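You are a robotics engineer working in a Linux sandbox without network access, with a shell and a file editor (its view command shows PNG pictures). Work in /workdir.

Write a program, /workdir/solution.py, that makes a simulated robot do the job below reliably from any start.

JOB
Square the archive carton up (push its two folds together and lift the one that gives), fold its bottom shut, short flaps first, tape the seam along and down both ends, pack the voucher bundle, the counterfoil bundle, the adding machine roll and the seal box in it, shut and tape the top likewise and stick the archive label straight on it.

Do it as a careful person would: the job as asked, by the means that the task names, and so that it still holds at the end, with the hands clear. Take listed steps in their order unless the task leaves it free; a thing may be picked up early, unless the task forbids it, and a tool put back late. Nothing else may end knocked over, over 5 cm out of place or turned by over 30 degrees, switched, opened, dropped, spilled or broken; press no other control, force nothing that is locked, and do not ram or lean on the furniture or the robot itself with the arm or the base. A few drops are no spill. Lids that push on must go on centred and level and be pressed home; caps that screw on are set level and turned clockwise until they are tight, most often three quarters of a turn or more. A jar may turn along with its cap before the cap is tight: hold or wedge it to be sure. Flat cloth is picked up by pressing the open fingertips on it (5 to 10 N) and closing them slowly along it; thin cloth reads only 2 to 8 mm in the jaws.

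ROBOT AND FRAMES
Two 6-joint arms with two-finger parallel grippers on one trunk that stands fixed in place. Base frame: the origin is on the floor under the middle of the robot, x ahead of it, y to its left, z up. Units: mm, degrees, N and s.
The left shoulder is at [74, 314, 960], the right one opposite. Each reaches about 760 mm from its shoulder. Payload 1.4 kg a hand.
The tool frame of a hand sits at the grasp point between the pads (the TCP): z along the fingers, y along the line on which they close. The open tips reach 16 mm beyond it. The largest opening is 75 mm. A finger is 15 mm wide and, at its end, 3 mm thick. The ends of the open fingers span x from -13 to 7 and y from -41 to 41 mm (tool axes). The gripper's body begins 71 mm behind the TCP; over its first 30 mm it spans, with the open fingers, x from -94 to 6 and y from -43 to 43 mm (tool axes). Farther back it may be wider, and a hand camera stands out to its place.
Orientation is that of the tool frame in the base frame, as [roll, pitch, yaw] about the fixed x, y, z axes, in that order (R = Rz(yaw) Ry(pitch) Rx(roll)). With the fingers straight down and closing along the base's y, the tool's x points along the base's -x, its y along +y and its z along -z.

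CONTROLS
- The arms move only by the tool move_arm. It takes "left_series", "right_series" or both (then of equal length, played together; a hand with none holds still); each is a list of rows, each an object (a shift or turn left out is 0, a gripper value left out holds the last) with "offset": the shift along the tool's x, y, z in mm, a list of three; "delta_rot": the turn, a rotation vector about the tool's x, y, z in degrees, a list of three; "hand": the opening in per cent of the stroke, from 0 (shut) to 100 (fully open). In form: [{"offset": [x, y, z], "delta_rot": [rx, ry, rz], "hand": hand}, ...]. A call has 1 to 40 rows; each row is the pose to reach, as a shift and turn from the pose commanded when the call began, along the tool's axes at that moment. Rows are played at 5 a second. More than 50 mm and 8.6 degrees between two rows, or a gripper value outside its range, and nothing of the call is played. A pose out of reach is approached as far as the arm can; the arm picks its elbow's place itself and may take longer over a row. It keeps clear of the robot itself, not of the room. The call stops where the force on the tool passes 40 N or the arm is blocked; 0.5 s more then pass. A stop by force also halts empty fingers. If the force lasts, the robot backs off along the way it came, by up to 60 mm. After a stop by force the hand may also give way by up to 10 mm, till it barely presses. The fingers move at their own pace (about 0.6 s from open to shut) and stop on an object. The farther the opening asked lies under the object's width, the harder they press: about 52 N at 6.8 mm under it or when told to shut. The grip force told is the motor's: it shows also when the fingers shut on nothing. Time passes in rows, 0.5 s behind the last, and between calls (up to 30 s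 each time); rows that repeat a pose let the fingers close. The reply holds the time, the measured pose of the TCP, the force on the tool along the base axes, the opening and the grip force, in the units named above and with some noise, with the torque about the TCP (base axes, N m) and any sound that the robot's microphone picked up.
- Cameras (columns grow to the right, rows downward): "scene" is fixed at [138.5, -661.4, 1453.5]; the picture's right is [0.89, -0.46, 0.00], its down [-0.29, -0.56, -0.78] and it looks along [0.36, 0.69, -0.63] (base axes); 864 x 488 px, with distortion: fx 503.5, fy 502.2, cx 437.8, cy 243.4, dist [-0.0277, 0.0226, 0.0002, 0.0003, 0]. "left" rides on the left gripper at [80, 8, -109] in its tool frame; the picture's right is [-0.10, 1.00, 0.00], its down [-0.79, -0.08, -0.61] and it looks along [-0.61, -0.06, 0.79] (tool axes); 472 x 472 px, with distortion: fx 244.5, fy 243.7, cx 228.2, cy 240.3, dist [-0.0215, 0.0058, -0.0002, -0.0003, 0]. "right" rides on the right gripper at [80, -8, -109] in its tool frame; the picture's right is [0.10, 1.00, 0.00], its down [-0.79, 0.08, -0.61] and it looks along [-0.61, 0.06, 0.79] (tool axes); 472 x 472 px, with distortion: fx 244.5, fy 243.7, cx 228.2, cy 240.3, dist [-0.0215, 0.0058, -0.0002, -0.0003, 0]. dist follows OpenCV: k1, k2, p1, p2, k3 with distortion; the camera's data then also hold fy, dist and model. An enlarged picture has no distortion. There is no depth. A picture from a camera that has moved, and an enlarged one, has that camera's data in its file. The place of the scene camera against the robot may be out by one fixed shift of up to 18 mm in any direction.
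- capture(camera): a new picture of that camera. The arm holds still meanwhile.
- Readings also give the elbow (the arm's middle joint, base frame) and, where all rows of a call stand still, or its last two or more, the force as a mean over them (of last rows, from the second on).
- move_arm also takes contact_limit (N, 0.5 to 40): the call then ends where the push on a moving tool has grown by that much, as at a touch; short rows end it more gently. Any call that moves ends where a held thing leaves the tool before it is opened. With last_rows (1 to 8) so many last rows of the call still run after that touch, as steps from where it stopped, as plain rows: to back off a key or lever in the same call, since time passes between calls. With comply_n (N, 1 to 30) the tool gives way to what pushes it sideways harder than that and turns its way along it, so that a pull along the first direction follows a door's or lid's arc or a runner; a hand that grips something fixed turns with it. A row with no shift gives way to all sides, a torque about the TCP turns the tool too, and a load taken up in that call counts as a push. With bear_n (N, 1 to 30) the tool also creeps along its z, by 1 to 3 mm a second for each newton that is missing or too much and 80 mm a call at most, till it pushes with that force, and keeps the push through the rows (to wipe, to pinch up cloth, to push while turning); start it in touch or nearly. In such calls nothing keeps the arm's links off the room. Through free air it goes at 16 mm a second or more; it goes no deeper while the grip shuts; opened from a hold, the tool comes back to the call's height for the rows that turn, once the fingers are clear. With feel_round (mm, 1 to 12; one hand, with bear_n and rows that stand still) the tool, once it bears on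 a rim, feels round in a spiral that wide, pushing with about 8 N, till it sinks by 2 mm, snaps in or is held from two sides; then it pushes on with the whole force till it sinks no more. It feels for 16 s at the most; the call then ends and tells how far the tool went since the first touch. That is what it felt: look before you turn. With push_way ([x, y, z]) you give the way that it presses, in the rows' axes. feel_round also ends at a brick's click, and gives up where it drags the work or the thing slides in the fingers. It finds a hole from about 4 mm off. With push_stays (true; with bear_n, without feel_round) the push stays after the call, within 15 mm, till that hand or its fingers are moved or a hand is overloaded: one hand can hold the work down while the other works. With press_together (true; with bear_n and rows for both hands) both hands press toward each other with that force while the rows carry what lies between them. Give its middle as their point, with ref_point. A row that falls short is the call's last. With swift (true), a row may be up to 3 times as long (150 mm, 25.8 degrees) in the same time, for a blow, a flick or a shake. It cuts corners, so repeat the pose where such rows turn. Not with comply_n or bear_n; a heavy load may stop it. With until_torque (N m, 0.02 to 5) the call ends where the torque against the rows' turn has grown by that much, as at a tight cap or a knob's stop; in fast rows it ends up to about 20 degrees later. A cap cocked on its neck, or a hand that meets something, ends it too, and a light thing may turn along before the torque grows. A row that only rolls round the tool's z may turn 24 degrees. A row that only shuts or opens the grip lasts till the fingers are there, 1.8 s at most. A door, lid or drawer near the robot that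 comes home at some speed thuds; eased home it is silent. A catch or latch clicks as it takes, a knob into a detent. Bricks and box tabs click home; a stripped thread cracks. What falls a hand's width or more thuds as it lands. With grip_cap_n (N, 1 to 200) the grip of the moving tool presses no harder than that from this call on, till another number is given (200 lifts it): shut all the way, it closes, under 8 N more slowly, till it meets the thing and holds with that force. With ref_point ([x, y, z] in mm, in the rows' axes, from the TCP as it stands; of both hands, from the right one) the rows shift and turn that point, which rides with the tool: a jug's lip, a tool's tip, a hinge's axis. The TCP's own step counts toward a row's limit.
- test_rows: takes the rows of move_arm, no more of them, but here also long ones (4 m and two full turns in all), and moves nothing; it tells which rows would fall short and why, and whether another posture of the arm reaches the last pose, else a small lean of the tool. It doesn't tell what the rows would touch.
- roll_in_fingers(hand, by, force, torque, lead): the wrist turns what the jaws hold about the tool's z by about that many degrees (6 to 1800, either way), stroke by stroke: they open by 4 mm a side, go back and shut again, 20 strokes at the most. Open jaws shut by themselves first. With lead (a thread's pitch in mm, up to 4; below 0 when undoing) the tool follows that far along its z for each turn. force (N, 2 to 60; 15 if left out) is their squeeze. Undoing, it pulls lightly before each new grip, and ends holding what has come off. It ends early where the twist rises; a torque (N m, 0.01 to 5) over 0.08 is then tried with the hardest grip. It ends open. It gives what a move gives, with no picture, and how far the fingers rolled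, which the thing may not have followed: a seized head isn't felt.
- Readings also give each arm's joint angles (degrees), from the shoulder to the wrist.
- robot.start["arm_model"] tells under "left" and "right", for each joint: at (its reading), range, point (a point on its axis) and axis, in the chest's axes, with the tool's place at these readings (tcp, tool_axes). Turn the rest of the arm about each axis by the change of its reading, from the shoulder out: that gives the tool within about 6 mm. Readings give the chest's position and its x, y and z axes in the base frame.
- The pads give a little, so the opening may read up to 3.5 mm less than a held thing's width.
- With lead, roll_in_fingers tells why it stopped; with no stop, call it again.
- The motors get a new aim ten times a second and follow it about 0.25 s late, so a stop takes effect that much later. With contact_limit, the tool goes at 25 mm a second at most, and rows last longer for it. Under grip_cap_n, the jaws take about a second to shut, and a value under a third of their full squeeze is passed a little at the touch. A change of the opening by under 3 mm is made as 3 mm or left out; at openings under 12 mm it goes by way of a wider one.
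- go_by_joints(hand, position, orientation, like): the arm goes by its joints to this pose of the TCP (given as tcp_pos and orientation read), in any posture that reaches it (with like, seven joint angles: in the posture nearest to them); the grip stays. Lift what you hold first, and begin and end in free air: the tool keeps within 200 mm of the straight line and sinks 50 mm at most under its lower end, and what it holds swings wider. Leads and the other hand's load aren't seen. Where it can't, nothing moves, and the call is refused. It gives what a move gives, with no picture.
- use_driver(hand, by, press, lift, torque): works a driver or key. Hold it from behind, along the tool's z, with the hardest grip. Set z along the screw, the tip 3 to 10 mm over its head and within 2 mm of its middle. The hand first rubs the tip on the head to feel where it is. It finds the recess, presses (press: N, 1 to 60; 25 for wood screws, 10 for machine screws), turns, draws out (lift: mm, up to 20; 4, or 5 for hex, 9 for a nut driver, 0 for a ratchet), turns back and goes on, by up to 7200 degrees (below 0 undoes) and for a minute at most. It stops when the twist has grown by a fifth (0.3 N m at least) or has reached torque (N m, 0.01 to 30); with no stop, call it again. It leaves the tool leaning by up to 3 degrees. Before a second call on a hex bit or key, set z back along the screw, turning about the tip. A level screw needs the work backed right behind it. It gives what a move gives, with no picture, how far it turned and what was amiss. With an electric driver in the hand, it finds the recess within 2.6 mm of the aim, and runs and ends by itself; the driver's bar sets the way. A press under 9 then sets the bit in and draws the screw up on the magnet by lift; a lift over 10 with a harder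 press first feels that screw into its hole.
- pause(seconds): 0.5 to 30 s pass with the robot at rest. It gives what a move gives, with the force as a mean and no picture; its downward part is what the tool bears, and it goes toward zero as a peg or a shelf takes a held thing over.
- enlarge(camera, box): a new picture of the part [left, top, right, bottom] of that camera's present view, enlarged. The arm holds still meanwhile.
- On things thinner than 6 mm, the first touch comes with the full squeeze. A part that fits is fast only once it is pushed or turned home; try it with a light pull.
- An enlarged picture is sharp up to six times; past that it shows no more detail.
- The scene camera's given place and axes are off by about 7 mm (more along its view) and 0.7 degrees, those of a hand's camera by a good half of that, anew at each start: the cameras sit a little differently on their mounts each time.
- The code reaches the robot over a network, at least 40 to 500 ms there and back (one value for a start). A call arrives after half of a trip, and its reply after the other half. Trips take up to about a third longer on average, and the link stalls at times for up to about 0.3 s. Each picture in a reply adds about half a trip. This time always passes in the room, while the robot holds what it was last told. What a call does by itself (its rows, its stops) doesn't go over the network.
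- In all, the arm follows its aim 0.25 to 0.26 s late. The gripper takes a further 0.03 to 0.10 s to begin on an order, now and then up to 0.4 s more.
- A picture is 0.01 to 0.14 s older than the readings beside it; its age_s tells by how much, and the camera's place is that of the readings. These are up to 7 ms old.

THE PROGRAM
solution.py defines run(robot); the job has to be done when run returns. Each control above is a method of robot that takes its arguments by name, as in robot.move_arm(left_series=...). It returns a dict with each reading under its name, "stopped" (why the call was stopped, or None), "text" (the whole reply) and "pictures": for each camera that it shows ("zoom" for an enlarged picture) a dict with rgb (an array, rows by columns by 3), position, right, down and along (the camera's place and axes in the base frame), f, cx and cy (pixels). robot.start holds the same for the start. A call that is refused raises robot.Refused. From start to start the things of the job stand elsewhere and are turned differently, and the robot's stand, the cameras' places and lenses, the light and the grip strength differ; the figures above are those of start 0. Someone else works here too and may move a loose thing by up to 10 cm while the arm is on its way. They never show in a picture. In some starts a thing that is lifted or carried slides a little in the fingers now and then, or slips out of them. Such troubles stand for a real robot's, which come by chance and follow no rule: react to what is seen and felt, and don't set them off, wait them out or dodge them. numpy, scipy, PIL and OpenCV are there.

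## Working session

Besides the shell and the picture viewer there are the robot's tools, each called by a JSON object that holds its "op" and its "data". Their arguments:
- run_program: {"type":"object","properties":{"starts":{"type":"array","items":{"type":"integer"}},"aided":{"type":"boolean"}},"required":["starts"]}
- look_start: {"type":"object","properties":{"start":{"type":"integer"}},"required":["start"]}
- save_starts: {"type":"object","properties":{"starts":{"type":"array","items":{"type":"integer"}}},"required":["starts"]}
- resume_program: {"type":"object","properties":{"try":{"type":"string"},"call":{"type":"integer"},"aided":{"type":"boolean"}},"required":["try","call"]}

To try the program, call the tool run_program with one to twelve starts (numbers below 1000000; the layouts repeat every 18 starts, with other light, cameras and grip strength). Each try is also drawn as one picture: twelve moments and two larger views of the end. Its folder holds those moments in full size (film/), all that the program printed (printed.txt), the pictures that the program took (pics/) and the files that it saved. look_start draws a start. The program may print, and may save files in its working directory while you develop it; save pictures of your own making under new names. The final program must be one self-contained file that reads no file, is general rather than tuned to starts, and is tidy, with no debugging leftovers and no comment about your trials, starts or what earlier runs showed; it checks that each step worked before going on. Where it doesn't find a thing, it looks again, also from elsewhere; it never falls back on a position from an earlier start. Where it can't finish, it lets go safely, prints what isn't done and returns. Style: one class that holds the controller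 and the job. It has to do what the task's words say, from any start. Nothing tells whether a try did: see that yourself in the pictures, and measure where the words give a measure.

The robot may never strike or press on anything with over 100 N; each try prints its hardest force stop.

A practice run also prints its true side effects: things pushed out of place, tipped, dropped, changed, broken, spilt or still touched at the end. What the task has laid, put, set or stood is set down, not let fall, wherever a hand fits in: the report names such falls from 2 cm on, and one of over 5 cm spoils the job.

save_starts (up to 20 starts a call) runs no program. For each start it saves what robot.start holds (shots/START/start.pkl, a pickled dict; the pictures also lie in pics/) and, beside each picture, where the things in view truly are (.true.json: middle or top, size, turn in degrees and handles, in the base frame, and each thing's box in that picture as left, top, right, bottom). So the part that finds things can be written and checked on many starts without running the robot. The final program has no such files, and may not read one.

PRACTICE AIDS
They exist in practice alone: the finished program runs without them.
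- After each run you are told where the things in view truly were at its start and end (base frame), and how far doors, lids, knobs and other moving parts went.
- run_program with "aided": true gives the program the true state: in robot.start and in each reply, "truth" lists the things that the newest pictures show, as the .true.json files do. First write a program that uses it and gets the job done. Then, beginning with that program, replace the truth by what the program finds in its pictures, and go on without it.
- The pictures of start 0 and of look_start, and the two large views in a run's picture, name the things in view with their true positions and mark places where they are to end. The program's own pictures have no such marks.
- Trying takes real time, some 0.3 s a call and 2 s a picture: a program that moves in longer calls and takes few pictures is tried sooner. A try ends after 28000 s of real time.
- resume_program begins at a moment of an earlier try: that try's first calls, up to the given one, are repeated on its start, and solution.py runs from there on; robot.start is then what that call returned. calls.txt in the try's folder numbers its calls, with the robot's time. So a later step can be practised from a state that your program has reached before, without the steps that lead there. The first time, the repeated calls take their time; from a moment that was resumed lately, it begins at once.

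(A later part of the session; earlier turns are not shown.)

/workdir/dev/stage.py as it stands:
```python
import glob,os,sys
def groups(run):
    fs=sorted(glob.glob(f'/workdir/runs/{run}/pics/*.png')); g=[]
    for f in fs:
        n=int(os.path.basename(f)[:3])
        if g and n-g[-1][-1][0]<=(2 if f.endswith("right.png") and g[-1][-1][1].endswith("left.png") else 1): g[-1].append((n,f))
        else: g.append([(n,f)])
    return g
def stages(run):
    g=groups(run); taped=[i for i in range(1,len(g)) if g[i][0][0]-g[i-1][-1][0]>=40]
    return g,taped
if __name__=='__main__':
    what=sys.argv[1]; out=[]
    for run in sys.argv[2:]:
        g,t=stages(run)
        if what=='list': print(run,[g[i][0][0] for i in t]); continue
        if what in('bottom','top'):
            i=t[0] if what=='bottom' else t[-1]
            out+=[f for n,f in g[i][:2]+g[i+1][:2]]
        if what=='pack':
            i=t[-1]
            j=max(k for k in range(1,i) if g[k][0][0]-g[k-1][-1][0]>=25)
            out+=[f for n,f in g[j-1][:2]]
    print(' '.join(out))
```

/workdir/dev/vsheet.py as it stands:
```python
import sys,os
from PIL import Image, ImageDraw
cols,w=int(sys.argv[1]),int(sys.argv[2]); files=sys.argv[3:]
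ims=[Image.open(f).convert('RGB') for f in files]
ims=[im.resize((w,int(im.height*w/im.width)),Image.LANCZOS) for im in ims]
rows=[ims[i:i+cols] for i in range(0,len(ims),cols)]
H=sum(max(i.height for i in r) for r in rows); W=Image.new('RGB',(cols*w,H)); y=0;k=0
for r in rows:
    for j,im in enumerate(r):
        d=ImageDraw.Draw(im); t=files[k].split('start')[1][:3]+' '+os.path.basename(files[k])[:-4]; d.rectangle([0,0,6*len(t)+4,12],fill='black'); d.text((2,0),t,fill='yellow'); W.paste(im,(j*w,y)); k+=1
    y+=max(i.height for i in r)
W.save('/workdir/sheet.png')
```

{"op": "run_program", "data": {"starts": [219,220,221,223,224,225,226,227,228,229,230,235]}}

```text
start 219: the program ran to its end; ended at 814 s after 461 calls; force stops 0; side effects: none; picture: runs/121_start219/film.png
truly, at the start (base frame, mm): archive carton middle [383.0, 58.0, 752.0], turned -88.0 degrees; voucher bundle middle [343.0, 342.0, 776.0], turned -94.0 degrees; archive carton inside top [343.0, 57.0, 828.0], turned -88.0 degrees; counterfoil bundle middle [541.0, 328.0, 774.0], turned -94.0 degrees; adding machine roll middle [445.0, 379.0, 781.0], turned -94.0 degrees; seal box middle [439.0, 291.0, 777.0], turned -94.0 degrees; archive label middle [358.0, -317.0, 837.0], turned -90.0 degrees; archive carton back bottom flap middle [305.0, -95.0, 761.0], turned to 0.0 degrees (shut 90.0, open 0.0); archive carton front bottom flap middle [299.0, 55.0, 752.0], turned to 0.0 degrees (shut 90.0, open 0.0); archive carton left bottom flap middle [302.0, 90.0, 758.0], turned to 0.0 degrees (shut 90.0, open 0.0); archive carton back wall middle [389.0, -91.0, 761.0], turned to 178.0 degrees (shut 90.0, open 0.0); archive carton left wall middle [381.0, 94.0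, 758.0], turned to 2.0 degrees (shut 90.0, open 0.0); archive carton back top flap middle [472.0, -88.0, 761.0], turned to 0.0 degrees (shut 90.0, open 0.0); archive carton front top flap middle [467.0, 62.0, 752.0], turned to 0.0 degrees (shut 90.0, open 0.0); archive carton left top flap middle [461.0, 97.0, 758.0], turned to 0.0 degrees (shut 90.0, open 0.0); goods board middle [445.0, 335.0, 764.0], turned -94.0 degrees
truly, at the end (base frame, mm): archive carton middle [519.0, -33.0, 797.0], turned -93.0 degrees; archive label middle [477.0, -28.0, 845.0], turned -2.0 degrees; label feeder middle [384.0, -317.0, 799.0], turned -90.0 degrees; tape board middle [440.0, -387.0, 764.0], turned -90.0 degrees; goods board middle [445.0, 335.0, 764.0], turned -94.0 degrees; red tape gun middle [503.0, -396.0, 791.0], turned -88.0 degrees; archive carton right wall middle [436.0, -144.0, 797.0], turned to 87.4 degrees (shut 90.0, open 0.0); archive carton right top flap middle [436.0, -105.0, 839.0], turned to 90.0 degrees (shut 90.0, open 0.0); archive carton left wall middle [447.0, 80.0, 797.0], turned to 87.4 degrees (shut 90.0, open 0.0); archive carton back top flap middle [403.0, -33.0, 843.0], turned to 90.2 degrees (shut 90.0, open 0.0); archive carton left top flap middle [447.0, 42.0, 839.0], turned to 89.9 degrees (shut 90.0, open 0.0); archive carton back wall middle [365.0, -31.0, 797.0], turned to 92.6 degrees (shut 90.0, open 0.0); archive carton front top flap middle [480.0, -31.0, 843.0], turned to 90.3 degrees (shut 90.0, open 0.0); index card middle [710.0, 370.0, 751.0], turned -87.0 degrees
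truly, parts that move: archive carton back bottom flap turns from 90 (shut) to 0 (open) degrees: 0 at the start, -8.2 to 90.3 on the way, 90 at the end; archive carton front bottom flap turns from 90 (shut) to 0 (open) degrees: 0 at the start, 0 to 90.4 on the way, 90 at the end; archive carton left bottom flap turns from 90 (shut) to 0 (open) degrees: 0 at the start, 0 to 160 on the way, 89.7 at the end; archive carton back wall turns from 90 (shut) to 0 (open) degrees: 178 at the start, 45 to 178 on the way, 92.6 at the end; archive carton left wall turns from 90 (shut) to 0 (open) degrees: 2 at the start, 2 to 135 on the way, 87.4 at the end; archive carton back top flap turns from 90 (shut) to 0 (open) degrees: 0 at the start, 0 to 90.3 on the way, 90.2 at the end; archive carton front top flap turns from 90 (shut) to 0 (open) degrees: 0 at the start, -7.4 to 90.3 on the way, 90.3 at the end; archive carton left top flap turns from 90 (shut) to 0 (open) degrees: 0 at the start, 0 to 102.9 on the way, 89.9 at the end

start 220: the program ran to its end; ended at 1101 s after 546 calls; force stops 0; side effects: none; picture: runs/121_start220/film.png
truly, at the start (base frame, mm): voucher bundle middle [443.0, 370.0, 776.0], turned -90.0 degrees; archive carton inside top [490.0, 140.0, 828.0], turned -90.0 degrees; counterfoil bundle middle [641.0, 370.0, 774.0], turned -90.0 degrees; adding machine roll middle [542.0, 414.0, 781.0], turned -90.0 degrees; seal box middle [542.0, 326.0, 777.0], turned -90.0 degrees; archive label middle [463.0, -250.0, 837.0], turned -90.0 degrees; archive carton back bottom flap middle [446.0, -10.0, 761.0], turned to 0.0 degrees (shut 90.0, open 0.0); archive carton right bottom flap middle [450.0, -45.0, 754.0], turned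 to -0.0 degrees (shut 90.0, open 0.0); archive carton front bottom flap middle [446.0, 140.0, 752.0], turned to 0.0 degrees (shut 90.0, open 0.0); archive carton left bottom flap middle [450.0, 175.0, 758.0], turned to 0.0 degrees (shut 90.0, open 0.0); archive carton back wall middle [530.0, -10.0, 761.0], turned to 178.0 degrees (shut 90.0, open 0.0); archive carton right wall middle [530.0, -45.0, 754.0], turned to 2.0 degrees (shut 90.0, open 0.0); label feeder middle [489.0, -250.0, 799.0], turned -90.0 degrees; archive carton left wall middle [530.0, 175.0, 758.0], turned to 2.0 degrees (shut 90.0, open 0.0); archive carton back top flap middle [614.0, -10.0, 761.0], turned to 0.0 degrees (shut 90.0, open 0.0); archive carton right top flap middle [610.0, -45.0, 754.0], turned to -0.0 degrees (shut 90.0, open 0.0)
truly, at the end (base frame, mm): archive carton middle [565.0, -12.0, 797.0], turned -90.0 degrees; archive label middle [522.0, -15.0, 845.0], turned 1.0 degrees; label feeder middle [489.0, -250.0, 799.0], turned -90.0 degrees; goods board middle [545.0, 370.0, 764.0], turned -90.0 degrees; tape board middle [545.0, -320.0, 764.0], turned -90.0 degrees; red tape gun middle [619.0, -321.0, 795.0], turned -87.0 degrees; archive carton right wall middle [488.0, -127.0, 797.0], turned to 87.4 degrees (shut 90.0, open 0.0); archive carton right top flap middle [486.0, -89.0, 839.0], turned to 90.3 degrees (shut 90.0, open 0.0); archive carton left wall middle [488.0, 97.0, 797.0], turned to 87.4 degrees (shut 90.0, open 0.0); archive carton left top flap middle [489.0, 59.0, 839.0], turned to 89.9 degrees (shut 90.0, open 0.0); archive carton right bottom flap middle [486.0, -89.0, 755.0], turned to 89.7 degrees (shut 90.0, open 0.0); archive carton back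 top flap middle [449.0, -18.0, 843.0], turned to 90.2 degrees (shut 90.0, open 0.0); archive carton back wall middle [411.0, -18.0, 797.0], turned to 92.6 degrees (shut 90.0, open 0.0); archive carton front top flap middle [527.0, -12.0, 843.0], turned to 90.3 degrees (shut 90.0, open 0.0)
truly, parts that move: archive carton back bottom flap turns from 90 (shut) to 0 (open) degrees: 0 at the start, -6.1 to 90.4 on the way, 90 at the end; archive carton right bottom flap turns from 90 (shut) to 0 (open) degrees: -0 at the start, -0 to 163.2 on the way, 89.7 at the end; archive carton front bottom flap turns from 90 (shut) to 0 (open) degrees: 0 at the start, 0 to 90.4 on the way, 90 at the end; archive carton left bottom flap turns from 90 (shut) to 0 (open) degrees: 0 at the start, 0 to 161.6 on the way, 89.7 at the end; archive carton back wall turns from 90 (shut) to 0 (open) degrees: 178 at the start, 45 to 178 on the way, 92.6 at the end; archive carton right wall turns from 90 (shut) to 0 (open) degrees: 2 at the start, 2 to 135 on the way, 87.4 at the end; archive carton left wall turns from 90 (shut) to 0 (open) degrees: 2 at the start, 2 to 135 on the way, 87.4 at the end; archive carton back top flap turns from 90 (shut) to 0 (open) degrees: 0 at the start, -1.5 to 90.3 on the way, 90.2 at the end
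Trouble: stopped in row 1 (right hand): the held thing left the tool; the commanded pose is now the measured one
Trouble: the fingers missed the gun
Trouble: the fingers landed on the gun

start 221: the program ran to its end; ended at 841 s after 472 calls; force stops 0; side effects: none; picture: runs/121_start221/film.png
truly, at the start (base frame, mm): archive carton middle [445.0, -49.0, 752.0], turned -86.0 degrees; voucher bundle middle [656.0, 263.0, 776.0], turned 100.0 degrees; archive carton inside top [405.0, -51.0, 828.0], turned -86.0 degrees; counterfoil bundle middle [460.0, 230.0, 774.0], turned 100.0 degrees; adding machine roll middle [565.0, 203.0, 781.0], turned 100.0 degrees; seal box middle [551.0, 290.0, 777.0], turned 100.0 degrees; archive label middle [402.0, -422.0, 837.0], turned -88.0 degrees; archive carton front bottom flap middle [361.0, -55.0, 752.0], turned to 0.0 degrees (shut 90.0, open 0.0); archive carton left bottom flap middle [362.0, -19.0, 758.0], turned to 0.0 degrees (shut 90.0, open 0.0); archive carton back bottom flap middle [372.0, -204.0, 761.0], turned to 0.0 degrees (shut 90.0, open 0.0); archive carton left wall middle [442.0, -13.0, 758.0], turned to 2.0 degrees (shut 90.0, open 0.0); archive carton back wall middle [455.0, -198.0, 761.0], turned to 178.0 degrees (shut 90.0, open 0.0); archive carton front top flap middle [528.0, -43.0, 752.0], turned to 0.0 degrees (shut 90.0, open 0.0); archive carton left top flap middle [522.0, -8.0, 758.0], turned to 0.0 degrees (shut 90.0, open 0.0); archive carton back top flap middle [539.0, -192.0, 761.0], turned to 0.0 degrees (shut 90.0, open 0.0); stationery drawer middle [464.0, -50.0, 637.0], slid to 0.0 (shut 0.0, open 270.0)
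truly, at the end (base frame, mm): archive carton middle [522.0, -30.0, 797.0], turned -91.0 degrees; archive label middle [480.0, -28.0, 846.0], turned 0.0 degrees; label feeder middle [428.0, -421.0, 799.0], turned -88.0 degrees; tape board middle [486.0, -489.0, 764.0], turned -88.0 degrees; archive carton right wall middle [444.0, -144.0, 797.0], turned to 87.5 degrees (shut 90.0, open 0.0); red tape gun middle [549.0, -493.0, 791.0], turned -90.0 degrees; archive carton right top flap middle [443.0, -106.0, 839.0], turned to 90.0 degrees (shut 90.0, open 0.0); goods board middle [555.0, 246.0, 764.0], turned 100.0 degrees; archive carton left wall middle [447.0, 79.0, 797.0], turned to 87.5 degrees (shut 90.0, open 0.0); archive carton back top flap middle [407.0, -35.0, 843.0], turned to 90.2 degrees (shut 90.0, open 0.0); archive carton left top flap middle [448.0, 41.0, 839.0], turned to 89.9 degrees (shut 90.0, open 0.0); archive carton back wall middle [369.0, -34.0, 797.0], turned to 92.5 degrees (shut 90.0, open 0.0); archive carton front top flap middle [484.0, -30.0, 843.0], turned to 90.3 degrees (shut 90.0, open 0.0); archive carton back bottom flap middle [407.0, -35.0, 752.0], turned to 90.0 degrees (shut 90.0, open 0.0)
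truly, parts that move: archive carton front bottom flap turns from 90 (shut) to 0 (open) degrees: 0 at the start, 0 to 90.4 on the way, 90 at the end; archive carton left bottom flap turns from 90 (shut) to 0 (open) degrees: 0 at the start, 0 to 162.5 on the way, 89.7 at the end; archive carton back bottom flap turns from 90 (shut) to 0 (open) degrees: 0 at the start, -6.9 to 90.3 on the way, 90 at the end; archive carton left wall turns from 90 (shut) to 0 (open) degrees: 2 at the start, 2 to 135 on the way, 87.5 at the end; archive carton back wall turns from 90 (shut) to 0 (open) degrees: 178 at the start, 45 to 178 on the way, 92.5 at the end; archive carton front top flap turns from 90 (shut) to 0 (open) degrees: 0 at the start, -6.9 to 90.3 on the way, 90.3 at the end; archive carton left top flap turns from 90 (shut) to 0 (open) degrees: 0 at the start, 0 to 104.3 on the way, 89.9 at the end; archive carton back top flap turns from 90 (shut) to 0 (open) degrees: 0 at the start, -0.3 to 90.3 on the way, 90.2 at the end

start 223: the program ran to its end; ended at 862 s after 461 calls; force stops 0; side effects: none; picture: runs/121_start223/film.png
truly, at the start (base frame, mm): archive carton middle [431.0, 0.0, 752.0], turned -85.0 degrees; voucher bundle middle [439.0, 308.0, 776.0], turned -100.0 degrees; archive carton inside top [392.0, -4.0, 828.0], turned -85.0 degrees; counterfoil bundle middle [634.0, 274.0, 774.0], turned -100.0 degrees; adding machine roll middle [544.0, 334.0, 781.0], turned -100.0 degrees; seal box middle [528.0, 248.0, 777.0], turned -100.0 degrees; archive label middle [405.0, -364.0, 837.0], turned -88.0 degrees; label feeder middle [431.0, -363.0, 799.0], turned -88.0 degrees; tape board middle [489.0, -432.0, 764.0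], turned -88.0 degrees; archive carton right bottom flap middle [369.0, -192.0, 754.0], turned to -0.0 degrees (shut 90.0, open 0.0); red tape gun middle [553.0, -431.0, 791.0], turned -88.0 degrees; archive carton back bottom flap middle [362.0, -157.0, 761.0], turned to 0.0 degrees (shut 90.0, open 0.0); archive carton back wall middle [445.0, -150.0, 761.0], turned to 178.0 degrees (shut 90.0, open 0.0); goods board middle [539.0, 291.0, 764.0], turned -100.0 degrees; archive carton back top flap middle [528.0, -142.0, 761.0], turned to 0.0 degrees (shut 90.0, open 0.0)
truly, at the end (base frame, mm): archive carton middle [535.0, -29.0, 797.0], turned -90.0 degrees; archive label middle [492.0, -32.0, 846.0], turned 0.0 degrees; label feeder middle [431.0, -363.0, 799.0], turned -88.0 degrees; tape board middle [489.0, -432.0, 764.0], turned -88.0 degrees; red tape gun middle [552.0, -434.0, 791.0], turned -89.0 degrees; goods board middle [539.0, 291.0, 764.0], turned -100.0 degrees; archive carton right wall middle [457.0, -144.0, 797.0], turned to 87.4 degrees (shut 90.0, open 0.0); archive carton right top flap middle [456.0, -106.0, 839.0], turned to 90.1 degrees (shut 90.0, open 0.0); archive carton right bottom flap middle [456.0, -106.0, 755.0], turned to 89.7 degrees (shut 90.0, open 0.0); archive carton left wall middle [458.0, 80.0, 797.0], turned to 87.4 degrees (shut 90.0, open 0.0); archive carton back top flap middle [419.0, -35.0, 843.0], turned to 90.2 degrees (shut 90.0, open 0.0); archive carton left top flap middle [460.0, 41.0, 839.0], turned to 89.9 degrees (shut 90.0, open 0.0); archive carton back wall middle [381.0, -35.0, 797.0], turned to 92.6 degrees (shut 90.0, open 0.0); archive carton front top flap middle [497.0, -29.0, 843.0], turned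 to 90.2 degrees (shut 90.0, open 0.0)
truly, parts that move: archive carton right bottom flap turns from 90 (shut) to 0 (open) degrees: -0 at the start, -0 to 160 on the way, 89.7 at the end; archive carton back bottom flap turns from 90 (shut) to 0 (open) degrees: 0 at the start, -6.4 to 90.3 on the way, 90 at the end; archive carton back wall turns from 90 (shut) to 0 (open) degrees: 178 at the start, 45 to 178 on the way, 92.6 at the end; archive carton back top flap turns from 90 (shut) to 0 (open) degrees: 0 at the start, -0.3 to 90.3 on the way, 90.2 at the end; archive carton left bottom flap turns from 90 (shut) to 0 (open) degrees: 0 at the start, 0 to 163.6 on the way, 89.7 at the end; archive carton front bottom flap turns from 90 (shut) to 0 (open) degrees: 0 at the start, 0 to 90.4 on the way, 90 at the end; archive carton left wall turns from 90 (shut) to 0 (open) degrees: 2 at the start, 2 to 135 on the way, 87.4 at the end; archive carton left top flap turns from 90 (shut) to 0 (open) degrees: 0 at the start, 0 to 103.3 on the way, 89.9 at the end

start 224: the program ran to its end; ended at 932 s after 492 calls; force stops 0; side effects: none; picture: runs/121_start224/film.png
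truly, at the start (base frame, mm): archive carton middle [485.0, -51.0, 752.0], turned -92.0 degrees; voucher bundle middle [398.0, 175.0, 776.0], turned -91.0 degrees; archive carton inside top [445.0, -50.0, 828.0], turned -92.0 degrees; counterfoil bundle middle [596.0, 170.0, 774.0], turned -91.0 degrees; adding machine roll middle [498.0, 216.0, 781.0], turned -91.0 degrees; seal box middle [496.0, 128.0, 777.0], turned -91.0 degrees; archive label middle [398.0, -497.0, 837.0], turned -87.0 degrees; archive carton back bottom flap middle [396.0, -199.0, 761.0], turned to 0.0 degrees (shut 90.0, open 0.0); archive carton front bottom flap middle [401.0, -49.0, 752.0], turned to 0.0 degrees (shut 90.0, open 0.0); archive carton left bottom flap middle [406.0, -14.0, 758.0], turned to 0.0 degrees (shut 90.0, open 0.0); archive carton back wall middle [480.0, -201.0, 761.0], turned to 178.0 degrees (shut 90.0, open 0.0); archive carton left wall middle [486.0, -16.0, 758.0], turned to 2.0 degrees (shut 90.0, open 0.0); archive carton back top flap middle [564.0, -204.0, 761.0], turned to 0.0 degrees (shut 90.0, open 0.0); archive carton front top flap middle [568.0, -54.0, 752.0], turned to 0.0 degrees (shut 90.0, open 0.0); archive carton left top flap middle [566.0, -19.0, 758.0], turned to 0.0 degrees (shut 90.0, open 0.0); stationery drawer middle [464.0, -100.0, 637.0], slid to 0.0 (shut 0.0, open 270.0)
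truly, at the end (base frame, mm): archive carton middle [524.0, -53.0, 797.0], turned -91.0 degrees; archive label middle [483.0, -57.0, 845.0], turned 0.0 degrees; label feeder middle [424.0, -495.0, 799.0], turned -87.0 degrees; archive carton right wall middle [446.0, -167.0, 797.0], turned to 87.5 degrees (shut 90.0, open 0.0); archive carton right top flap middle [444.0, -129.0, 839.0], turned to 90.5 degrees (shut 90.0, open 0.0); tape board middle [484.0, -562.0, 764.0], turned -87.0 degrees; goods board middle [500.0, 172.0, 764.0], turned -91.0 degrees; red tape gun middle [547.0, -560.0, 791.0], turned -88.0 degrees; archive carton back top flap middle [408.0, -58.0, 843.0], turned to 90.2 degrees (shut 90.0, open 0.0); archive carton back wall middle [370.0, -58.0, 797.0], turned to 92.5 degrees (shut 90.0, open 0.0); archive carton left wall middle [448.0, 57.0, 797.0], turned to 87.5 degrees (shut 90.0, open 0.0); archive carton front top flap middle [485.0, -53.0, 843.0], turned to 90.1 degrees (shut 90.0, open 0.0); archive carton left top flap middle [449.0, 18.0, 839.0], turned to 89.8 degrees (shut 90.0, open 0.0); stationery drawer middle [464.0, -100.0, 637.0], slid to 0.0 (shut 0.0, open 270.0)
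truly, parts that move: archive carton back bottom flap turns from 90 (shut) to 0 (open) degrees: 0 at the start, -6.5 to 90.3 on the way, 90 at the end; archive carton front bottom flap turns from 90 (shut) to 0 (open) degrees: 0 at the start, -2.1 to 90.4 on the way, 90 at the end; archive carton left bottom flap turns from 90 (shut) to 0 (open) degrees: 0 at the start, 0 to 163.4 on the way, 89.7 at the end; archive carton back wall turns from 90 (shut) to 0 (open) degrees: 178 at the start, 45 to 178 on the way, 92.5 at the end; archive carton left wall turns from 90 (shut) to 0 (open) degrees: 2 at the start, 2 to 135 on the way, 87.5 at the end; archive carton back top flap turns from 90 (shut) to 0 (open) degrees: 0 at the start, -0.6 to 90.3 on the way, 90.2 at the end; archive carton front top flap turns from 90 (shut) to 0 (open) degrees: 0 at the start, -6.3 to 90.3 on the way, 90.1 at the end; archive carton left top flap turns from 90 (shut) to 0 (open) degrees: 0 at the start, -1.5 to 102 on the way, 89.8 at the end
Trouble: the fingers missed the adding machine roll
Trouble: the adding machine roll is not in the fingers

start 225: the program ran to its end; ended at 854 s after 461 calls; force stops 0; side effects: none; picture: runs/121_start225/film.png
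truly, at the start (base frame, mm): archive carton middle [482.0, 27.0, 752.0], turned -82.0 degrees; voucher bundle middle [595.0, 279.0, 776.0], turned 76.0 degrees; archive carton inside top [443.0, 21.0, 828.0], turned -82.0 degrees; counterfoil bundle middle [404.0, 328.0, 774.0], turned 76.0 degrees; adding machine roll middle [489.0, 261.0, 781.0], turned 76.0 degrees; seal box middle [510.0, 346.0, 777.0], turned 76.0 degrees; archive label middle [413.0, -350.0, 837.0], turned -90.0 degrees; archive carton front bottom flap middle [399.0, 14.0, 752.0], turned to 0.0 degrees (shut 90.0, open 0.0); archive carton left bottom flap middle [398.0, 50.0, 758.0], turned to 0.0 degrees (shut 90.0, open 0.0); archive carton back bottom flap middle [421.0, -134.0, 761.0], turned to 0.0 degrees (shut 90.0, open 0.0); archive carton right bottom flap middle [430.0, -168.0, 754.0], turned to -0.0 degrees (shut 90.0, open 0.0); archive carton left wall middle [477.0, 61.0, 758.0], turned to 2.0 degrees (shut 90.0, open 0.0); archive carton back wall middle [504.0, -122.0, 761.0], turned to 178.0 degrees (shut 90.0, open 0.0); archive carton right wall middle [509.0, -157.0, 754.0], turned to 2.0 degrees (shut 90.0, open 0.0); archive carton left top flap middle [556.0, 73.0, 758.0], turned to 0.0 degrees (shut 90.0, open 0.0); archive carton front top flap middle [565.0, 39.0, 752.0], turned to 0.0 degrees (shut 90.0, open 0.0)
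truly, at the end (base frame, mm): archive carton middle [523.0, -26.0, 797.0], turned -91.0 degrees; archive label middle [482.0, -28.0, 845.0], turned 0.0 degrees; label feeder middle [439.0, -350.0, 799.0], turned -90.0 degrees; goods board middle [497.0, 304.0, 764.0], turned 76.0 degrees; tape board middle [495.0, -420.0, 764.0], turned -90.0 degrees; red tape gun middle [556.0, -425.0, 791.0], turned -92.0 degrees; archive carton right wall middle [444.0, -140.0, 797.0], turned to 87.4 degrees (shut 90.0, open 0.0); archive carton right top flap middle [443.0, -101.0, 839.0], turned to 89.9 degrees (shut 90.0, open 0.0); archive carton left wall middle [448.0, 84.0, 797.0], turned to 87.4 degrees (shut 90.0, open 0.0); archive carton right bottom flap middle [443.0, -101.0, 755.0], turned to 89.7 degrees (shut 90.0, open 0.0); archive carton left top flap middle [449.0, 46.0, 839.0], turned to 89.9 degrees (shut 90.0, open 0.0); archive carton back top flap middle [407.0, -30.0, 843.0], turned to 90.2 degrees (shut 90.0, open 0.0); archive carton back wall middle [369.0, -30.0, 797.0], turned to 92.6 degrees (shut 90.0, open 0.0); archive carton front top flap middle [485.0, -25.0, 843.0], turned to 90.2 degrees (shut 90.0, open 0.0)
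truly, parts that move: archive carton front bottom flap turns from 90 (shut) to 0 (open) degrees: 0 at the start, 0 to 90.3 on the way, 90 at the end; archive carton left bottom flap turns from 90 (shut) to 0 (open) degrees: 0 at the start, 0 to 159.7 on the way, 89.7 at the end; archive carton back bottom flap turns from 90 (shut) to 0 (open) degrees: 0 at the start, -7.8 to 90.3 on the way, 90 at the end; archive carton right bottom flap turns from 90 (shut) to 0 (open) degrees: -0 at the start, -0 to 161.2 on the way, 89.7 at the end; archive carton left wall turns from 90 (shut) to 0 (open) degrees: 2 at the start, 2 to 135 on the way, 87.4 at the end; archive carton back wall turns from 90 (shut) to 0 (open) degrees: 178 at the start, 45 to 178 on the way, 92.6 at the end; archive carton right wall turns from 90 (shut) to 0 (open) degrees: 2 at the start, 2 to 135 on the way, 87.4 at the end; archive carton left top flap turns from 90 (shut) to 0 (open) degrees: 0 at the start, 0 to 102 on the way, 89.9 at the end

start 226: the program ran to its end; ended at 877 s after 461 calls; force stops 0; side effects: none; picture: runs/121_start226/film.png
truly, at the start (base frame, mm): archive carton middle [453.0, 31.0, 752.0], turned -98.0 degrees; voucher bundle middle [382.0, 305.0, 776.0], turned -89.0 degrees; archive carton inside top [413.0, 37.0, 828.0], turned -98.0 degrees; counterfoil bundle middle [580.0, 308.0, 774.0], turned -89.0 degrees; adding machine roll middle [480.0, 350.0, 781.0], turned -89.0 degrees; seal box middle [482.0, 262.0, 777.0], turned -89.0 degrees; archive label middle [394.0, -400.0, 837.0], turned -90.0 degrees; archive carton back bottom flap middle [348.0, -105.0, 761.0], turned to 0.0 degrees (shut 90.0, open 0.0); archive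 carton right bottom flap middle [346.0, -141.0, 754.0], turned to -0.0 degrees (shut 90.0, open 0.0); archive carton front bottom flap middle [370.0, 43.0, 752.0], turned to 0.0 degrees (shut 90.0, open 0.0); archive carton back wall middle [431.0, -117.0, 761.0], turned to 178.0 degrees (shut 90.0, open 0.0); archive carton left bottom flap middle [379.0, 77.0, 758.0], turned to 0.0 degrees (shut 90.0, open 0.0); archive carton right wall middle [425.0, -152.0, 754.0], turned to 2.0 degrees (shut 90.0, open 0.0); archive carton left wall middle [458.0, 66.0, 758.0], turned to 2.0 degrees (shut 90.0, open 0.0); archive carton back top flap middle [514.0, -130.0, 761.0], turned to 0.0 degrees (shut 90.0, open 0.0); archive carton right top flap middle [505.0, -164.0, 754.0], turned to -0.0 degrees (shut 90.0, open 0.0)
truly, at the end (base frame, mm): archive carton middle [535.0, -35.0, 797.0], turned -91.0 degrees; archive label middle [491.0, -37.0, 846.0], turned -1.0 degrees; label feeder middle [420.0, -400.0, 799.0], turned -90.0 degrees; goods board middle [484.0, 306.0, 764.0], turned -89.0 degrees; tape board middle [477.0, -470.0, 764.0], turned -90.0 degrees; red tape gun middle [538.0, -477.0, 791.0], turned -92.0 degrees; archive carton right wall middle [456.0, -149.0, 797.0], turned to 87.4 degrees (shut 90.0, open 0.0); archive carton right top flap middle [455.0, -110.0, 839.0], turned to 89.8 degrees (shut 90.0, open 0.0); archive carton right bottom flap middle [455.0, -110.0, 755.0], turned to 89.7 degrees (shut 90.0, open 0.0); archive carton left wall middle [460.0, 75.0, 797.0], turned to 87.4 degrees (shut 90.0, open 0.0); archive carton back top flap middle [419.0, -39.0, 843.0], turned to 90.1 degrees (shut 90.0, open 0.0); archive carton back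 wall middle [381.0, -39.0, 797.0], turned to 92.6 degrees (shut 90.0, open 0.0); archive carton left top flap middle [461.0, 37.0, 839.0], turned to 89.8 degrees (shut 90.0, open 0.0); archive carton front top flap middle [497.0, -34.0, 843.0], turned to 89.8 degrees (shut 90.0, open 0.0); archive carton back bottom flap middle [419.0, -39.0, 752.0], turned to 90.0 degrees (shut 90.0, open 0.0)
truly, parts that move: archive carton back bottom flap turns from 90 (shut) to 0 (open) degrees: 0 at the start, -7.6 to 90.4 on the way, 90 at the end; archive carton right bottom flap turns from 90 (shut) to 0 (open) degrees: -0 at the start, -0 to 160.5 on the way, 89.7 at the end; archive carton front bottom flap turns from 90 (shut) to 0 (open) degrees: 0 at the start, 0 to 90.4 on the way, 90 at the end; archive carton back wall turns from 90 (shut) to 0 (open) degrees: 178 at the start, 45 to 178 on the way, 92.6 at the end; archive carton left bottom flap turns from 90 (shut) to 0 (open) degrees: 0 at the start, 0 to 161.6 on the way, 89.7 at the end; archive carton right wall turns from 90 (shut) to 0 (open) degrees: 2 at the start, 2 to 135 on the way, 87.4 at the end; archive carton left wall turns from 90 (shut) to 0 (open) degrees: 2 at the start, 2 to 135 on the way, 87.4 at the end; archive carton back top flap turns from 90 (shut) to 0 (open) degrees: 0 at the start, -0.3 to 90.3 on the way, 90.1 at the end

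start 227: the program ran to its end; ended at 836 s after 468 calls; force stops 0; side effects: none; picture: runs/121_start227/film.png
truly, at the start (base frame, mm): archive carton middle [474.0, 48.0, 752.0], turned -84.0 degrees; voucher bundle middle [412.0, 263.0, 776.0], turned -82.0 degrees; archive carton inside top [435.0, 44.0, 828.0], turned -84.0 degrees; counterfoil bundle middle [608.0, 289.0, 774.0], turned -82.0 degrees; adding machine roll middle [504.0, 320.0, 781.0], turned -82.0 degrees; seal box middle [516.0, 233.0, 777.0], turned -82.0 degrees; archive label middle [394.0, -375.0, 837.0], turned -90.0 degrees; archive carton back bottom flap middle [407.0, -110.0, 761.0], turned to 0.0 degrees (shut 90.0, open 0.0); archive carton front bottom flap middle [391.0, 39.0, 752.0], turned to 0.0 degrees (shut 90.0, open 0.0); archive carton left bottom flap middle [391.0, 74.0, 758.0], turned to 0.0 degrees (shut 90.0, open 0.0); archive carton right bottom flap middle [415.0, -144.0, 754.0], turned to -0.0 degrees (shut 90.0, open 0.0); archive carton back wall middle [490.0, -101.0, 761.0], turned to 178.0 degrees (shut 90.0, open 0.0); archive carton left wall middle [470.0, 83.0, 758.0], turned to 2.0 degrees (shut 90.0, open 0.0); archive carton right wall middle [494.0, -136.0, 754.0], turned to 2.0 degrees (shut 90.0, open 0.0); goods board middle [513.0, 277.0, 764.0], turned -82.0 degrees; archive carton back top flap middle [574.0, -92.0, 761.0], turned to 0.0 degrees (shut 90.0, open 0.0)
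truly, at the end (base frame, mm): archive carton middle [524.0, -32.0, 797.0], turned -92.0 degrees; archive label middle [483.0, -34.0, 845.0], turned -1.0 degrees; label feeder middle [421.0, -375.0, 799.0], turned -90.0 degrees; tape board middle [477.0, -445.0, 764.0], turned -90.0 degrees; red tape gun middle [534.0, -450.0, 791.0], turned -91.0 degrees; goods board middle [513.0, 277.0, 764.0], turned -82.0 degrees; archive carton right wall middle [443.0, -145.0, 797.0], turned to 87.4 degrees (shut 90.0, open 0.0); archive carton right top flap middle [443.0, -107.0, 839.0], turned to 89.9 degrees (shut 90.0, open 0.0); archive carton right bottom flap middle [443.0, -107.0, 755.0], turned to 89.7 degrees (shut 90.0, open 0.0); archive carton left wall middle [451.0, 79.0, 797.0], turned to 87.4 degrees (shut 90.0, open 0.0); archive carton back top flap middle [409.0, -35.0, 843.0], turned to 90.2 degrees (shut 90.0, open 0.0); archive carton left top flap middle [451.0, 41.0, 839.0], turned to 89.8 degrees (shut 90.0, open 0.0); archive carton back wall middle [370.0, -34.0, 797.0], turned to 92.6 degrees (shut 90.0, open 0.0); archive carton front top flap middle [486.0, -31.0, 843.0], turned to 90.1 degrees (shut 90.0, open 0.0)
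truly, parts that move: archive carton back bottom flap turns from 90 (shut) to 0 (open) degrees: 0 at the start, -7 to 90.3 on the way, 90 at the end; archive carton front bottom flap turns from 90 (shut) to 0 (open) degrees: 0 at the start, 0 to 90.3 on the way, 90 at the end; archive carton left bottom flap turns from 90 (shut) to 0 (open) degrees: 0 at the start, 0 to 159.6 on the way, 89.7 at the end; archive carton right bottom flap turns from 90 (shut) to 0 (open) degrees: -0 at the start, -0 to 159.9 on the way, 89.7 at the end; archive carton back wall turns from 90 (shut) to 0 (open) degrees: 178 at the start, 45 to 178 on the way, 92.6 at the end; archive carton left wall turns from 90 (shut) to 0 (open) degrees: 2 at the start, 2 to 135 on the way, 87.4 at the end; archive carton right wall turns from 90 (shut) to 0 (open) degrees: 2 at the start, 2 to 135 on the way, 87.4 at the end; archive carton back top flap turns from 90 (shut) to 0 (open) degrees: 0 at the start, -0.1 to 90.3 on the way, 90.2 at the end

start 228: the program ran to its end; ended at 858 s after 454 calls; force stops 0; side effects: none; picture: runs/121_start228/film.png
truly, at the start (base frame, mm): archive carton middle [480.0, -10.0, 752.0], turned -90.0 degrees; voucher bundle middle [424.0, 220.0, 776.0], turned -89.0 degrees; archive carton inside top [440.0, -10.0, 828.0], turned -90.0 degrees; counterfoil bundle middle [622.0, 222.0, 774.0], turned -89.0 degrees; adding machine roll middle [523.0, 265.0, 781.0], turned -89.0 degrees; seal box middle [523.0, 177.0, 777.0], turned -89.0 degrees; archive label middle [413.0, -400.0, 837.0], turned -90.0 degrees; label feeder middle [439.0, -400.0, 799.0], turned -90.0 degrees; tape board middle [495.0, -470.0, 764.0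], turned -90.0 degrees; archive carton left bottom flap middle [400.0, 25.0, 758.0], turned to 0.0 degrees (shut 90.0, open 0.0); red tape gun middle [559.0, -472.0, 791.0], turned -90.0 degrees; archive carton front bottom flap middle [396.0, -10.0, 752.0], turned to 0.0 degrees (shut 90.0, open 0.0); archive carton right bottom flap middle [400.0, -195.0, 754.0], turned to -0.0 degrees (shut 90.0, open 0.0); archive carton left wall middle [480.0, 25.0, 758.0], turned to 2.0 degrees (shut 90.0, open 0.0); goods board middle [526.0, 221.0, 764.0], turned -89.0 degrees; archive carton back bottom flap middle [396.0, -160.0, 761.0], turned to 0.0 degrees (shut 90.0, open 0.0)
truly, at the end (base frame, mm): archive carton middle [518.0, -34.0, 797.0], turned -93.0 degrees; archive label middle [474.0, -32.0, 845.0], turned -2.0 degrees; label feeder middle [439.0, -400.0, 799.0], turned -90.0 degrees; tape board middle [495.0, -470.0, 764.0], turned -90.0 degrees; archive carton right wall middle [436.0, -145.0, 797.0], turned to 87.4 degrees (shut 90.0, open 0.0); red tape gun middle [555.0, -479.0, 791.0], turned -89.0 degrees; archive carton right top flap middle [436.0, -107.0, 839.0], turned to 90.0 degrees (shut 90.0, open 0.0); goods board middle [526.0, 221.0, 764.0], turned -89.0 degrees; archive carton right bottom flap middle [436.0, -107.0, 755.0], turned to 89.7 degrees (shut 90.0, open 0.0); archive carton left wall middle [446.0, 78.0, 797.0], turned to 87.4 degrees (shut 90.0, open 0.0); archive carton back top flap middle [403.0, -35.0, 843.0], turned to 90.2 degrees (shut 90.0, open 0.0); archive carton left top flap middle [446.0, 40.0, 839.0], turned to 90.0 degrees (shut 90.0, open 0.0); archive carton back wall middle [364.0, -33.0, 797.0], turned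 to 92.6 degrees (shut 90.0, open 0.0); archive carton front top flap middle [480.0, -32.0, 843.0], turned to 90.3 degrees (shut 90.0, open 0.0); archive carton back bottom flap middle [403.0, -35.0, 752.0], turned to 90.0 degrees (shut 90.0, open 0.0)
truly, parts that move: archive carton left bottom flap turns from 90 (shut) to 0 (open) degrees: 0 at the start, 0 to 162.4 on the way, 89.7 at the end; archive carton front bottom flap turns from 90 (shut) to 0 (open) degrees: 0 at the start, 0 to 90.3 on the way, 90 at the end; archive carton right bottom flap turns from 90 (shut) to 0 (open) degrees: -0 at the start, -0 to 159.5 on the way, 89.7 at the end; archive carton left wall turns from 90 (shut) to 0 (open) degrees: 2 at the start, 2 to 135 on the way, 87.4 at the end; archive carton back bottom flap turns from 90 (shut) to 0 (open) degrees: 0 at the start, -7 to 90.3 on the way, 90 at the end; archive carton back wall turns from 90 (shut) to 0 (open) degrees: 178 at the start, 45 to 178 on the way, 92.6 at the end; archive carton back top flap turns from 90 (shut) to 0 (open) degrees: 0 at the start, -0.2 to 90.3 on the way, 90.2 at the end; archive carton right wall turns from 90 (shut) to 0 (open) degrees: 2 at the start, 2 to 91.5 on the way, 87.4 at the end

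start 229: the program ran to its end; ended at 825 s after 475 calls; force stops 0; side effects: none; picture: runs/121_start229/film.png
truly, at the start (base frame, mm): archive carton middle [393.0, -46.0, 752.0], turned -77.0 degrees; voucher bundle middle [373.0, 224.0, 776.0], turned -99.0 degrees; archive carton inside top [354.0, -55.0, 828.0], turned -77.0 degrees; counterfoil bundle middle [568.0, 192.0, 774.0], turned -99.0 degrees; adding machine roll middle [477.0, 251.0, 781.0], turned -99.0 degrees; seal box middle [463.0, 165.0, 777.0], turned -99.0 degrees; archive label middle [359.0, -476.0, 837.0], turned -92.0 degrees; archive carton front bottom flap middle [311.0, -65.0, 752.0], turned to 0.0 degrees (shut 90.0, open 0.0); archive carton back bottom flap middle [343.0, -211.0, 761.0], turned to 0.0 degrees (shut 90.0, open 0.0); archive carton left bottom flap middle [307.0, -30.0, 758.0], turned to 0.0 degrees (shut 90.0, open 0.0); archive carton back wall middle [425.0, -193.0, 761.0], turned to 178.0 degrees (shut 90.0, open 0.0); archive carton left wall middle [385.0, -12.0, 758.0], turned to 2.0 degrees (shut 90.0, open 0.0); archive carton front top flap middle [475.0, -28.0, 752.0], turned to 0.0 degrees (shut 90.0, open 0.0); archive carton left top flap middle [463.0, 5.0, 758.0], turned to 0.0 degrees (shut 90.0, open 0.0); archive carton back top flap middle [507.0, -175.0, 761.0], turned to 0.0 degrees (shut 90.0, open 0.0); stationery drawer middle [414.0, -100.0, 637.0], slid to 0.0 (shut 0.0, open 270.0)
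truly, at the end (base frame, mm): archive carton middle [519.0, -39.0, 797.0], turned -93.0 degrees; archive label middle [475.0, -39.0, 845.0], turned -1.0 degrees; label feeder middle [385.0, -476.0, 799.0], turned -92.0 degrees; tape board middle [439.0, -548.0, 764.0], turned -92.0 degrees; archive carton right wall middle [436.0, -150.0, 797.0], turned to 87.5 degrees (shut 90.0, open 0.0); goods board middle [473.0, 207.0, 764.0], turned -99.0 degrees; red tape gun middle [503.0, -550.0, 791.0], turned -93.0 degrees; archive carton right top flap middle [437.0, -112.0, 839.0], turned to 89.9 degrees (shut 90.0, open 0.0); archive carton left wall middle [448.0, 73.0, 797.0], turned to 87.5 degrees (shut 90.0, open 0.0); archive carton back top flap middle [403.0, -39.0, 843.0], turned to 90.2 degrees (shut 90.0, open 0.0); archive carton left top flap middle [448.0, 35.0, 839.0], turned to 89.9 degrees (shut 90.0, open 0.0); archive carton back wall middle [365.0, -37.0, 797.0], turned to 92.5 degrees (shut 90.0, open 0.0); archive carton front top flap middle [481.0, -37.0, 843.0], turned to 90.3 degrees (shut 90.0, open 0.0); stationery drawer middle [414.0, -100.0, 637.0], slid to 0.0 (shut 0.0, open 270.0); carton leaflet middle [713.0, -155.0, 883.0], turned -93.0 degrees; index card middle [710.0, 220.0, 751.0], turned -87.0 degrees
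truly, parts that move: archive carton front bottom flap turns from 90 (shut) to 0 (open) degrees: 0 at the start, -0.3 to 90.3 on the way, 90 at the end; archive carton back bottom flap turns from 90 (shut) to 0 (open) degrees: 0 at the start, -6.6 to 90.3 on the way, 90 at the end; archive carton left bottom flap turns from 90 (shut) to 0 (open) degrees: 0 at the start, 0 to 160.4 on the way, 89.7 at the end; archive carton back wall turns from 90 (shut) to 0 (open) degrees: 178 at the start, 45 to 178 on the way, 92.5 at the end; archive carton left wall turns from 90 (shut) to 0 (open) degrees: 2 at the start, 2 to 135 on the way, 87.5 at the end; archive carton front top flap turns from 90 (shut) to 0 (open) degrees: 0 at the start, -7.3 to 90.3 on the way, 90.3 at the end; archive carton left top flap turns from 90 (shut) to 0 (open) degrees: 0 at the start, 0 to 103.8 on the way, 89.9 at the end; archive carton back top flap turns from 90 (shut) to 0 (open) degrees: 0 at the start, 0 to 90.3 on the way, 90.2 at the end

start 230: the program ran to its end; ended at 933 s after 513 calls; force stops 0; side effects: none; picture: runs/121_start230/film.png
truly, at the start (base frame, mm): archive carton middle [392.0, -55.0, 752.0], turned -88.0 degrees; voucher bundle middle [399.0, 183.0, 776.0], turned -90.0 degrees; archive carton inside top [352.0, -56.0, 828.0], turned -88.0 degrees; counterfoil bundle middle [597.0, 183.0, 774.0], turned -90.0 degrees; adding machine roll middle [497.0, 227.0, 781.0], turned -90.0 degrees; seal box middle [498.0, 139.0, 777.0], turned -90.0 degrees; archive label middle [346.0, -442.0, 837.0], turned -90.0 degrees; archive carton back bottom flap middle [314.0, -208.0, 761.0], turned to 0.0 degrees (shut 90.0, open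 0.0); archive carton front bottom flap middle [308.0, -58.0, 752.0], turned to 0.0 degrees (shut 90.0, open 0.0); archive carton right bottom flap middle [320.0, -243.0, 754.0], turned to -0.0 degrees (shut 90.0, open 0.0); archive carton back wall middle [398.0, -204.0, 761.0], turned to 178.0 degrees (shut 90.0, open 0.0); archive carton left bottom flap middle [310.0, -23.0, 758.0], turned to 0.0 degrees (shut 90.0, open 0.0); archive carton left wall middle [390.0, -20.0, 758.0], turned to 2.0 degrees (shut 90.0, open 0.0); archive carton back top flap middle [482.0, -201.0, 761.0], turned to 0.0 degrees (shut 90.0, open 0.0); archive carton front top flap middle [475.0, -51.0, 752.0], turned to 0.0 degrees (shut 90.0, open 0.0); archive carton left top flap middle [470.0, -16.0, 758.0], turned to 0.0 degrees (shut 90.0, open 0.0)
truly, at the end (base frame, mm): archive carton middle [524.0, -46.0, 797.0], turned -92.0 degrees; archive label middle [481.0, -51.0, 846.0], turned -3.0 degrees; label feeder middle [372.0, -442.0, 799.0], turned -91.0 degrees; tape board middle [428.0, -512.0, 764.0], turned -90.0 degrees; red tape gun middle [488.0, -527.0, 791.0], turned -90.0 degrees; archive carton right wall middle [442.0, -158.0, 797.0], turned to 87.4 degrees (shut 90.0, open 0.0); archive carton right top flap middle [442.0, -120.0, 838.0], turned to 91.1 degrees (shut 90.0, open 0.0); goods board middle [501.0, 183.0, 764.0], turned -90.0 degrees; archive carton back top flap middle [408.0, -48.0, 843.0], turned to 90.2 degrees (shut 90.0, open 0.0); archive carton left wall middle [451.0, 65.0, 797.0], turned to 87.4 degrees (shut 90.0, open 0.0); archive carton back wall middle [370.0, -47.0, 797.0], turned to 92.6 degrees (shut 90.0, open 0.0); archive carton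 front top flap middle [485.0, -45.0, 843.0], turned to 90.2 degrees (shut 90.0, open 0.0); archive carton left top flap middle [451.0, 27.0, 839.0], turned to 89.9 degrees (shut 90.0, open 0.0); archive carton back bottom flap middle [408.0, -48.0, 752.0], turned to 90.0 degrees (shut 90.0, open 0.0); carton leaflet middle [707.0, -186.0, 883.0], turned -90.0 degrees; stationery drawer middle [414.0, -100.0, 637.0], slid to 0.0 (shut 0.0, open 270.0)
truly, parts that move: archive carton back bottom flap turns from 90 (shut) to 0 (open) degrees: 0 at the start, -7.6 to 90.3 on the way, 90 at the end; archive carton front bottom flap turns from 90 (shut) to 0 (open) degrees: 0 at the start, 0 to 90.4 on the way, 90 at the end; archive carton right bottom flap turns from 90 (shut) to 0 (open) degrees: -0 at the start, -0 to 159.6 on the way, 89.7 at the end; archive carton back wall turns from 90 (shut) to 0 (open) degrees: 178 at the start, 45 to 178 on the way, 92.6 at the end; archive carton left bottom flap turns from 90 (shut) to 0 (open) degrees: 0 at the start, 0 to 162.4 on the way, 89.7 at the end; archive carton left wall turns from 90 (shut) to 0 (open) degrees: 2 at the start, 2 to 135 on the way, 87.4 at the end; archive carton back top flap turns from 90 (shut) to 0 (open) degrees: 0 at the start, -0.2 to 90.3 on the way, 90.2 at the end; archive carton front top flap turns from 90 (shut) to 0 (open) degrees: 0 at the start, -7.6 to 90.3 on the way, 90.2 at the end
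Trouble: stopped in row 4 (right hand): the held thing left the tool; the commanded pose is now the measured one
Trouble: stopped in row 4 (left hand): the held thing left the tool; the commanded pose is now the measured one
Trouble: the fingers landed on the voucher bundle
Trouble: the voucher bundle is not in the fingers

start 235: the program ran to its end; ended at 859 s after 499 calls; force stops 0; side effects: none; picture: runs/121_start235/film.png
truly, at the start (base frame, mm): archive carton middle [472.0, -55.0, 752.0], turned -85.0 degrees; voucher bundle middle [394.0, 182.0, 776.0], turned -87.0 degrees; archive carton inside top [432.0, -59.0, 828.0], turned -85.0 degrees; counterfoil bundle middle [592.0, 191.0, 774.0], turned -87.0 degrees; adding machine roll middle [491.0, 230.0, 781.0], turned -87.0 degrees; seal box middle [495.0, 143.0, 777.0], turned -87.0 degrees; archive label middle [397.0, -451.0, 837.0], turned -86.0 degrees; archive carton front bottom flap middle [388.0, -62.0, 752.0], turned to 0.0 degrees (shut 90.0, open 0.0); archive carton left bottom flap middle [389.0, -27.0, 758.0], turned to 0.0 degrees (shut 90.0, open 0.0); archive carton back bottom flap middle [400.0, -212.0, 761.0], turned to 0.0 degrees (shut 90.0, open 0.0); archive carton left wall middle [469.0, -20.0, 758.0], turned to 2.0 degrees (shut 90.0, open 0.0); archive carton back wall middle [484.0, -205.0, 761.0], turned to 178.0 degrees (shut 90.0, open 0.0); archive carton left top flap middle [548.0, -14.0, 758.0], turned to 0.0 degrees (shut 90.0, open 0.0); archive carton front top flap middle [555.0, -49.0, 752.0], turned to 0.0 degrees (shut 90.0, open 0.0); archive carton back top flap middle [567.0, -198.0, 761.0], turned to 0.0 degrees (shut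 90.0, open 0.0); goods board middle [496.0, 187.0, 764.0], turned -87.0 degrees
truly, at the end (base frame, mm): archive carton middle [528.0, -51.0, 797.0], turned -92.0 degrees; archive label middle [485.0, -49.0, 846.0], turned -2.0 degrees; label feeder middle [423.0, -450.0, 799.0], turned -86.0 degrees; archive carton right wall middle [446.0, -163.0, 797.0], turned to 87.4 degrees (shut 90.0, open 0.0); tape board middle [484.0, -516.0, 764.0], turned -86.0 degrees; archive carton right top flap middle [447.0, -125.0, 839.0], turned to 90.0 degrees (shut 90.0, open 0.0); goods board middle [496.0, 187.0, 764.0], turned -87.0 degrees; red tape gun middle [549.0, -513.0, 791.0], turned -86.0 degrees; archive carton back top flap middle [412.0, -53.0, 843.0], turned to 90.2 degrees (shut 90.0, open 0.0); archive carton back wall middle [374.0, -51.0, 797.0], turned to 92.6 degrees (shut 90.0, open 0.0); archive carton left wall middle [455.0, 61.0, 797.0], turned to 87.4 degrees (shut 90.0, open 0.0); archive carton front top flap middle [490.0, -49.0, 843.0], turned to 90.3 degrees (shut 90.0, open 0.0); archive carton left top flap middle [455.0, 22.0, 839.0], turned to 89.9 degrees (shut 90.0, open 0.0); stationery drawer middle [464.0, -100.0, 637.0], slid to 0.0 (shut 0.0, open 270.0)
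truly, parts that move: archive carton front bottom flap turns from 90 (shut) to 0 (open) degrees: 0 at the start, 0 to 90.3 on the way, 90 at the end; archive carton left bottom flap turns from 90 (shut) to 0 (open) degrees: 0 at the start, 0 to 163 on the way, 89.7 at the end; archive carton back bottom flap turns from 90 (shut) to 0 (open) degrees: 0 at the start, -6.9 to 90.4 on the way, 90 at the end; archive carton left wall turns from 90 (shut) to 0 (open) degrees: 2 at the start, 2 to 135 on the way, 87.4 at the end; archive carton back wall turns from 90 (shut) to 0 (open) degrees: 178 at the start, 45 to 178 on the way, 92.6 at the end; archive carton left top flap turns from 90 (shut) to 0 (open) degrees: 0 at the start, -1.4 to 104.8 on the way, 89.9 at the end; archive carton front top flap turns from 90 (shut) to 0 (open) degrees: 0 at the start, -7.9 to 90.3 on the way, 90.3 at the end; archive carton back top flap turns from 90 (shut) to 0 (open) degrees: 0 at the start, 0 to 90.3 on the way, 90.2 at the end
```

```bash
cd /workdir && cmp solution.py final_121.py && echo "solution = final_121"
cat > dev/pick.py <<'E'
import sys,glob,os
sys.path.insert(0,'/workdir/dev')
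from stage import stages
what=sys.argv[1]; out=[]
for r in sorted(os.path.basename(p) for p in glob.glob(f'/workdir/runs/{sys.argv[2]}_start*')):
    g,t=stages(r)
    if what=='list': print(r,[g[i][0][0] for i in t]); continue
    i=t[0] if what=='bottom' else t[-1]
    fs=[f for x in g[i:] for n,f in x]
    out+=[[f for f in fs if f.endswith(e)][1] for e in ('left.png','right.png')]
print(' '.join(out))
E
python dev/pick.py list 121; python dev/vsheet.py 8 240 $(python dev/pick.py top 121); cp sheet.png sheet2.png; python dev/vsheet.py 8 240 $(python dev/pick.py bottom 121)
```

```text
solution = final_121
121_start219 [215, 459]
121_start220 [294, 547]
121_start221 [214, 469]
121_start223 [214, 458]
121_start224 [230, 491]
121_start225 [214, 458]
121_start226 [214, 458]
121_start227 [215, 466]
121_start228 [204, 453]
121_start229 [229, 472]
121_start230 [233, 512]
121_start235 [255, 498]
```

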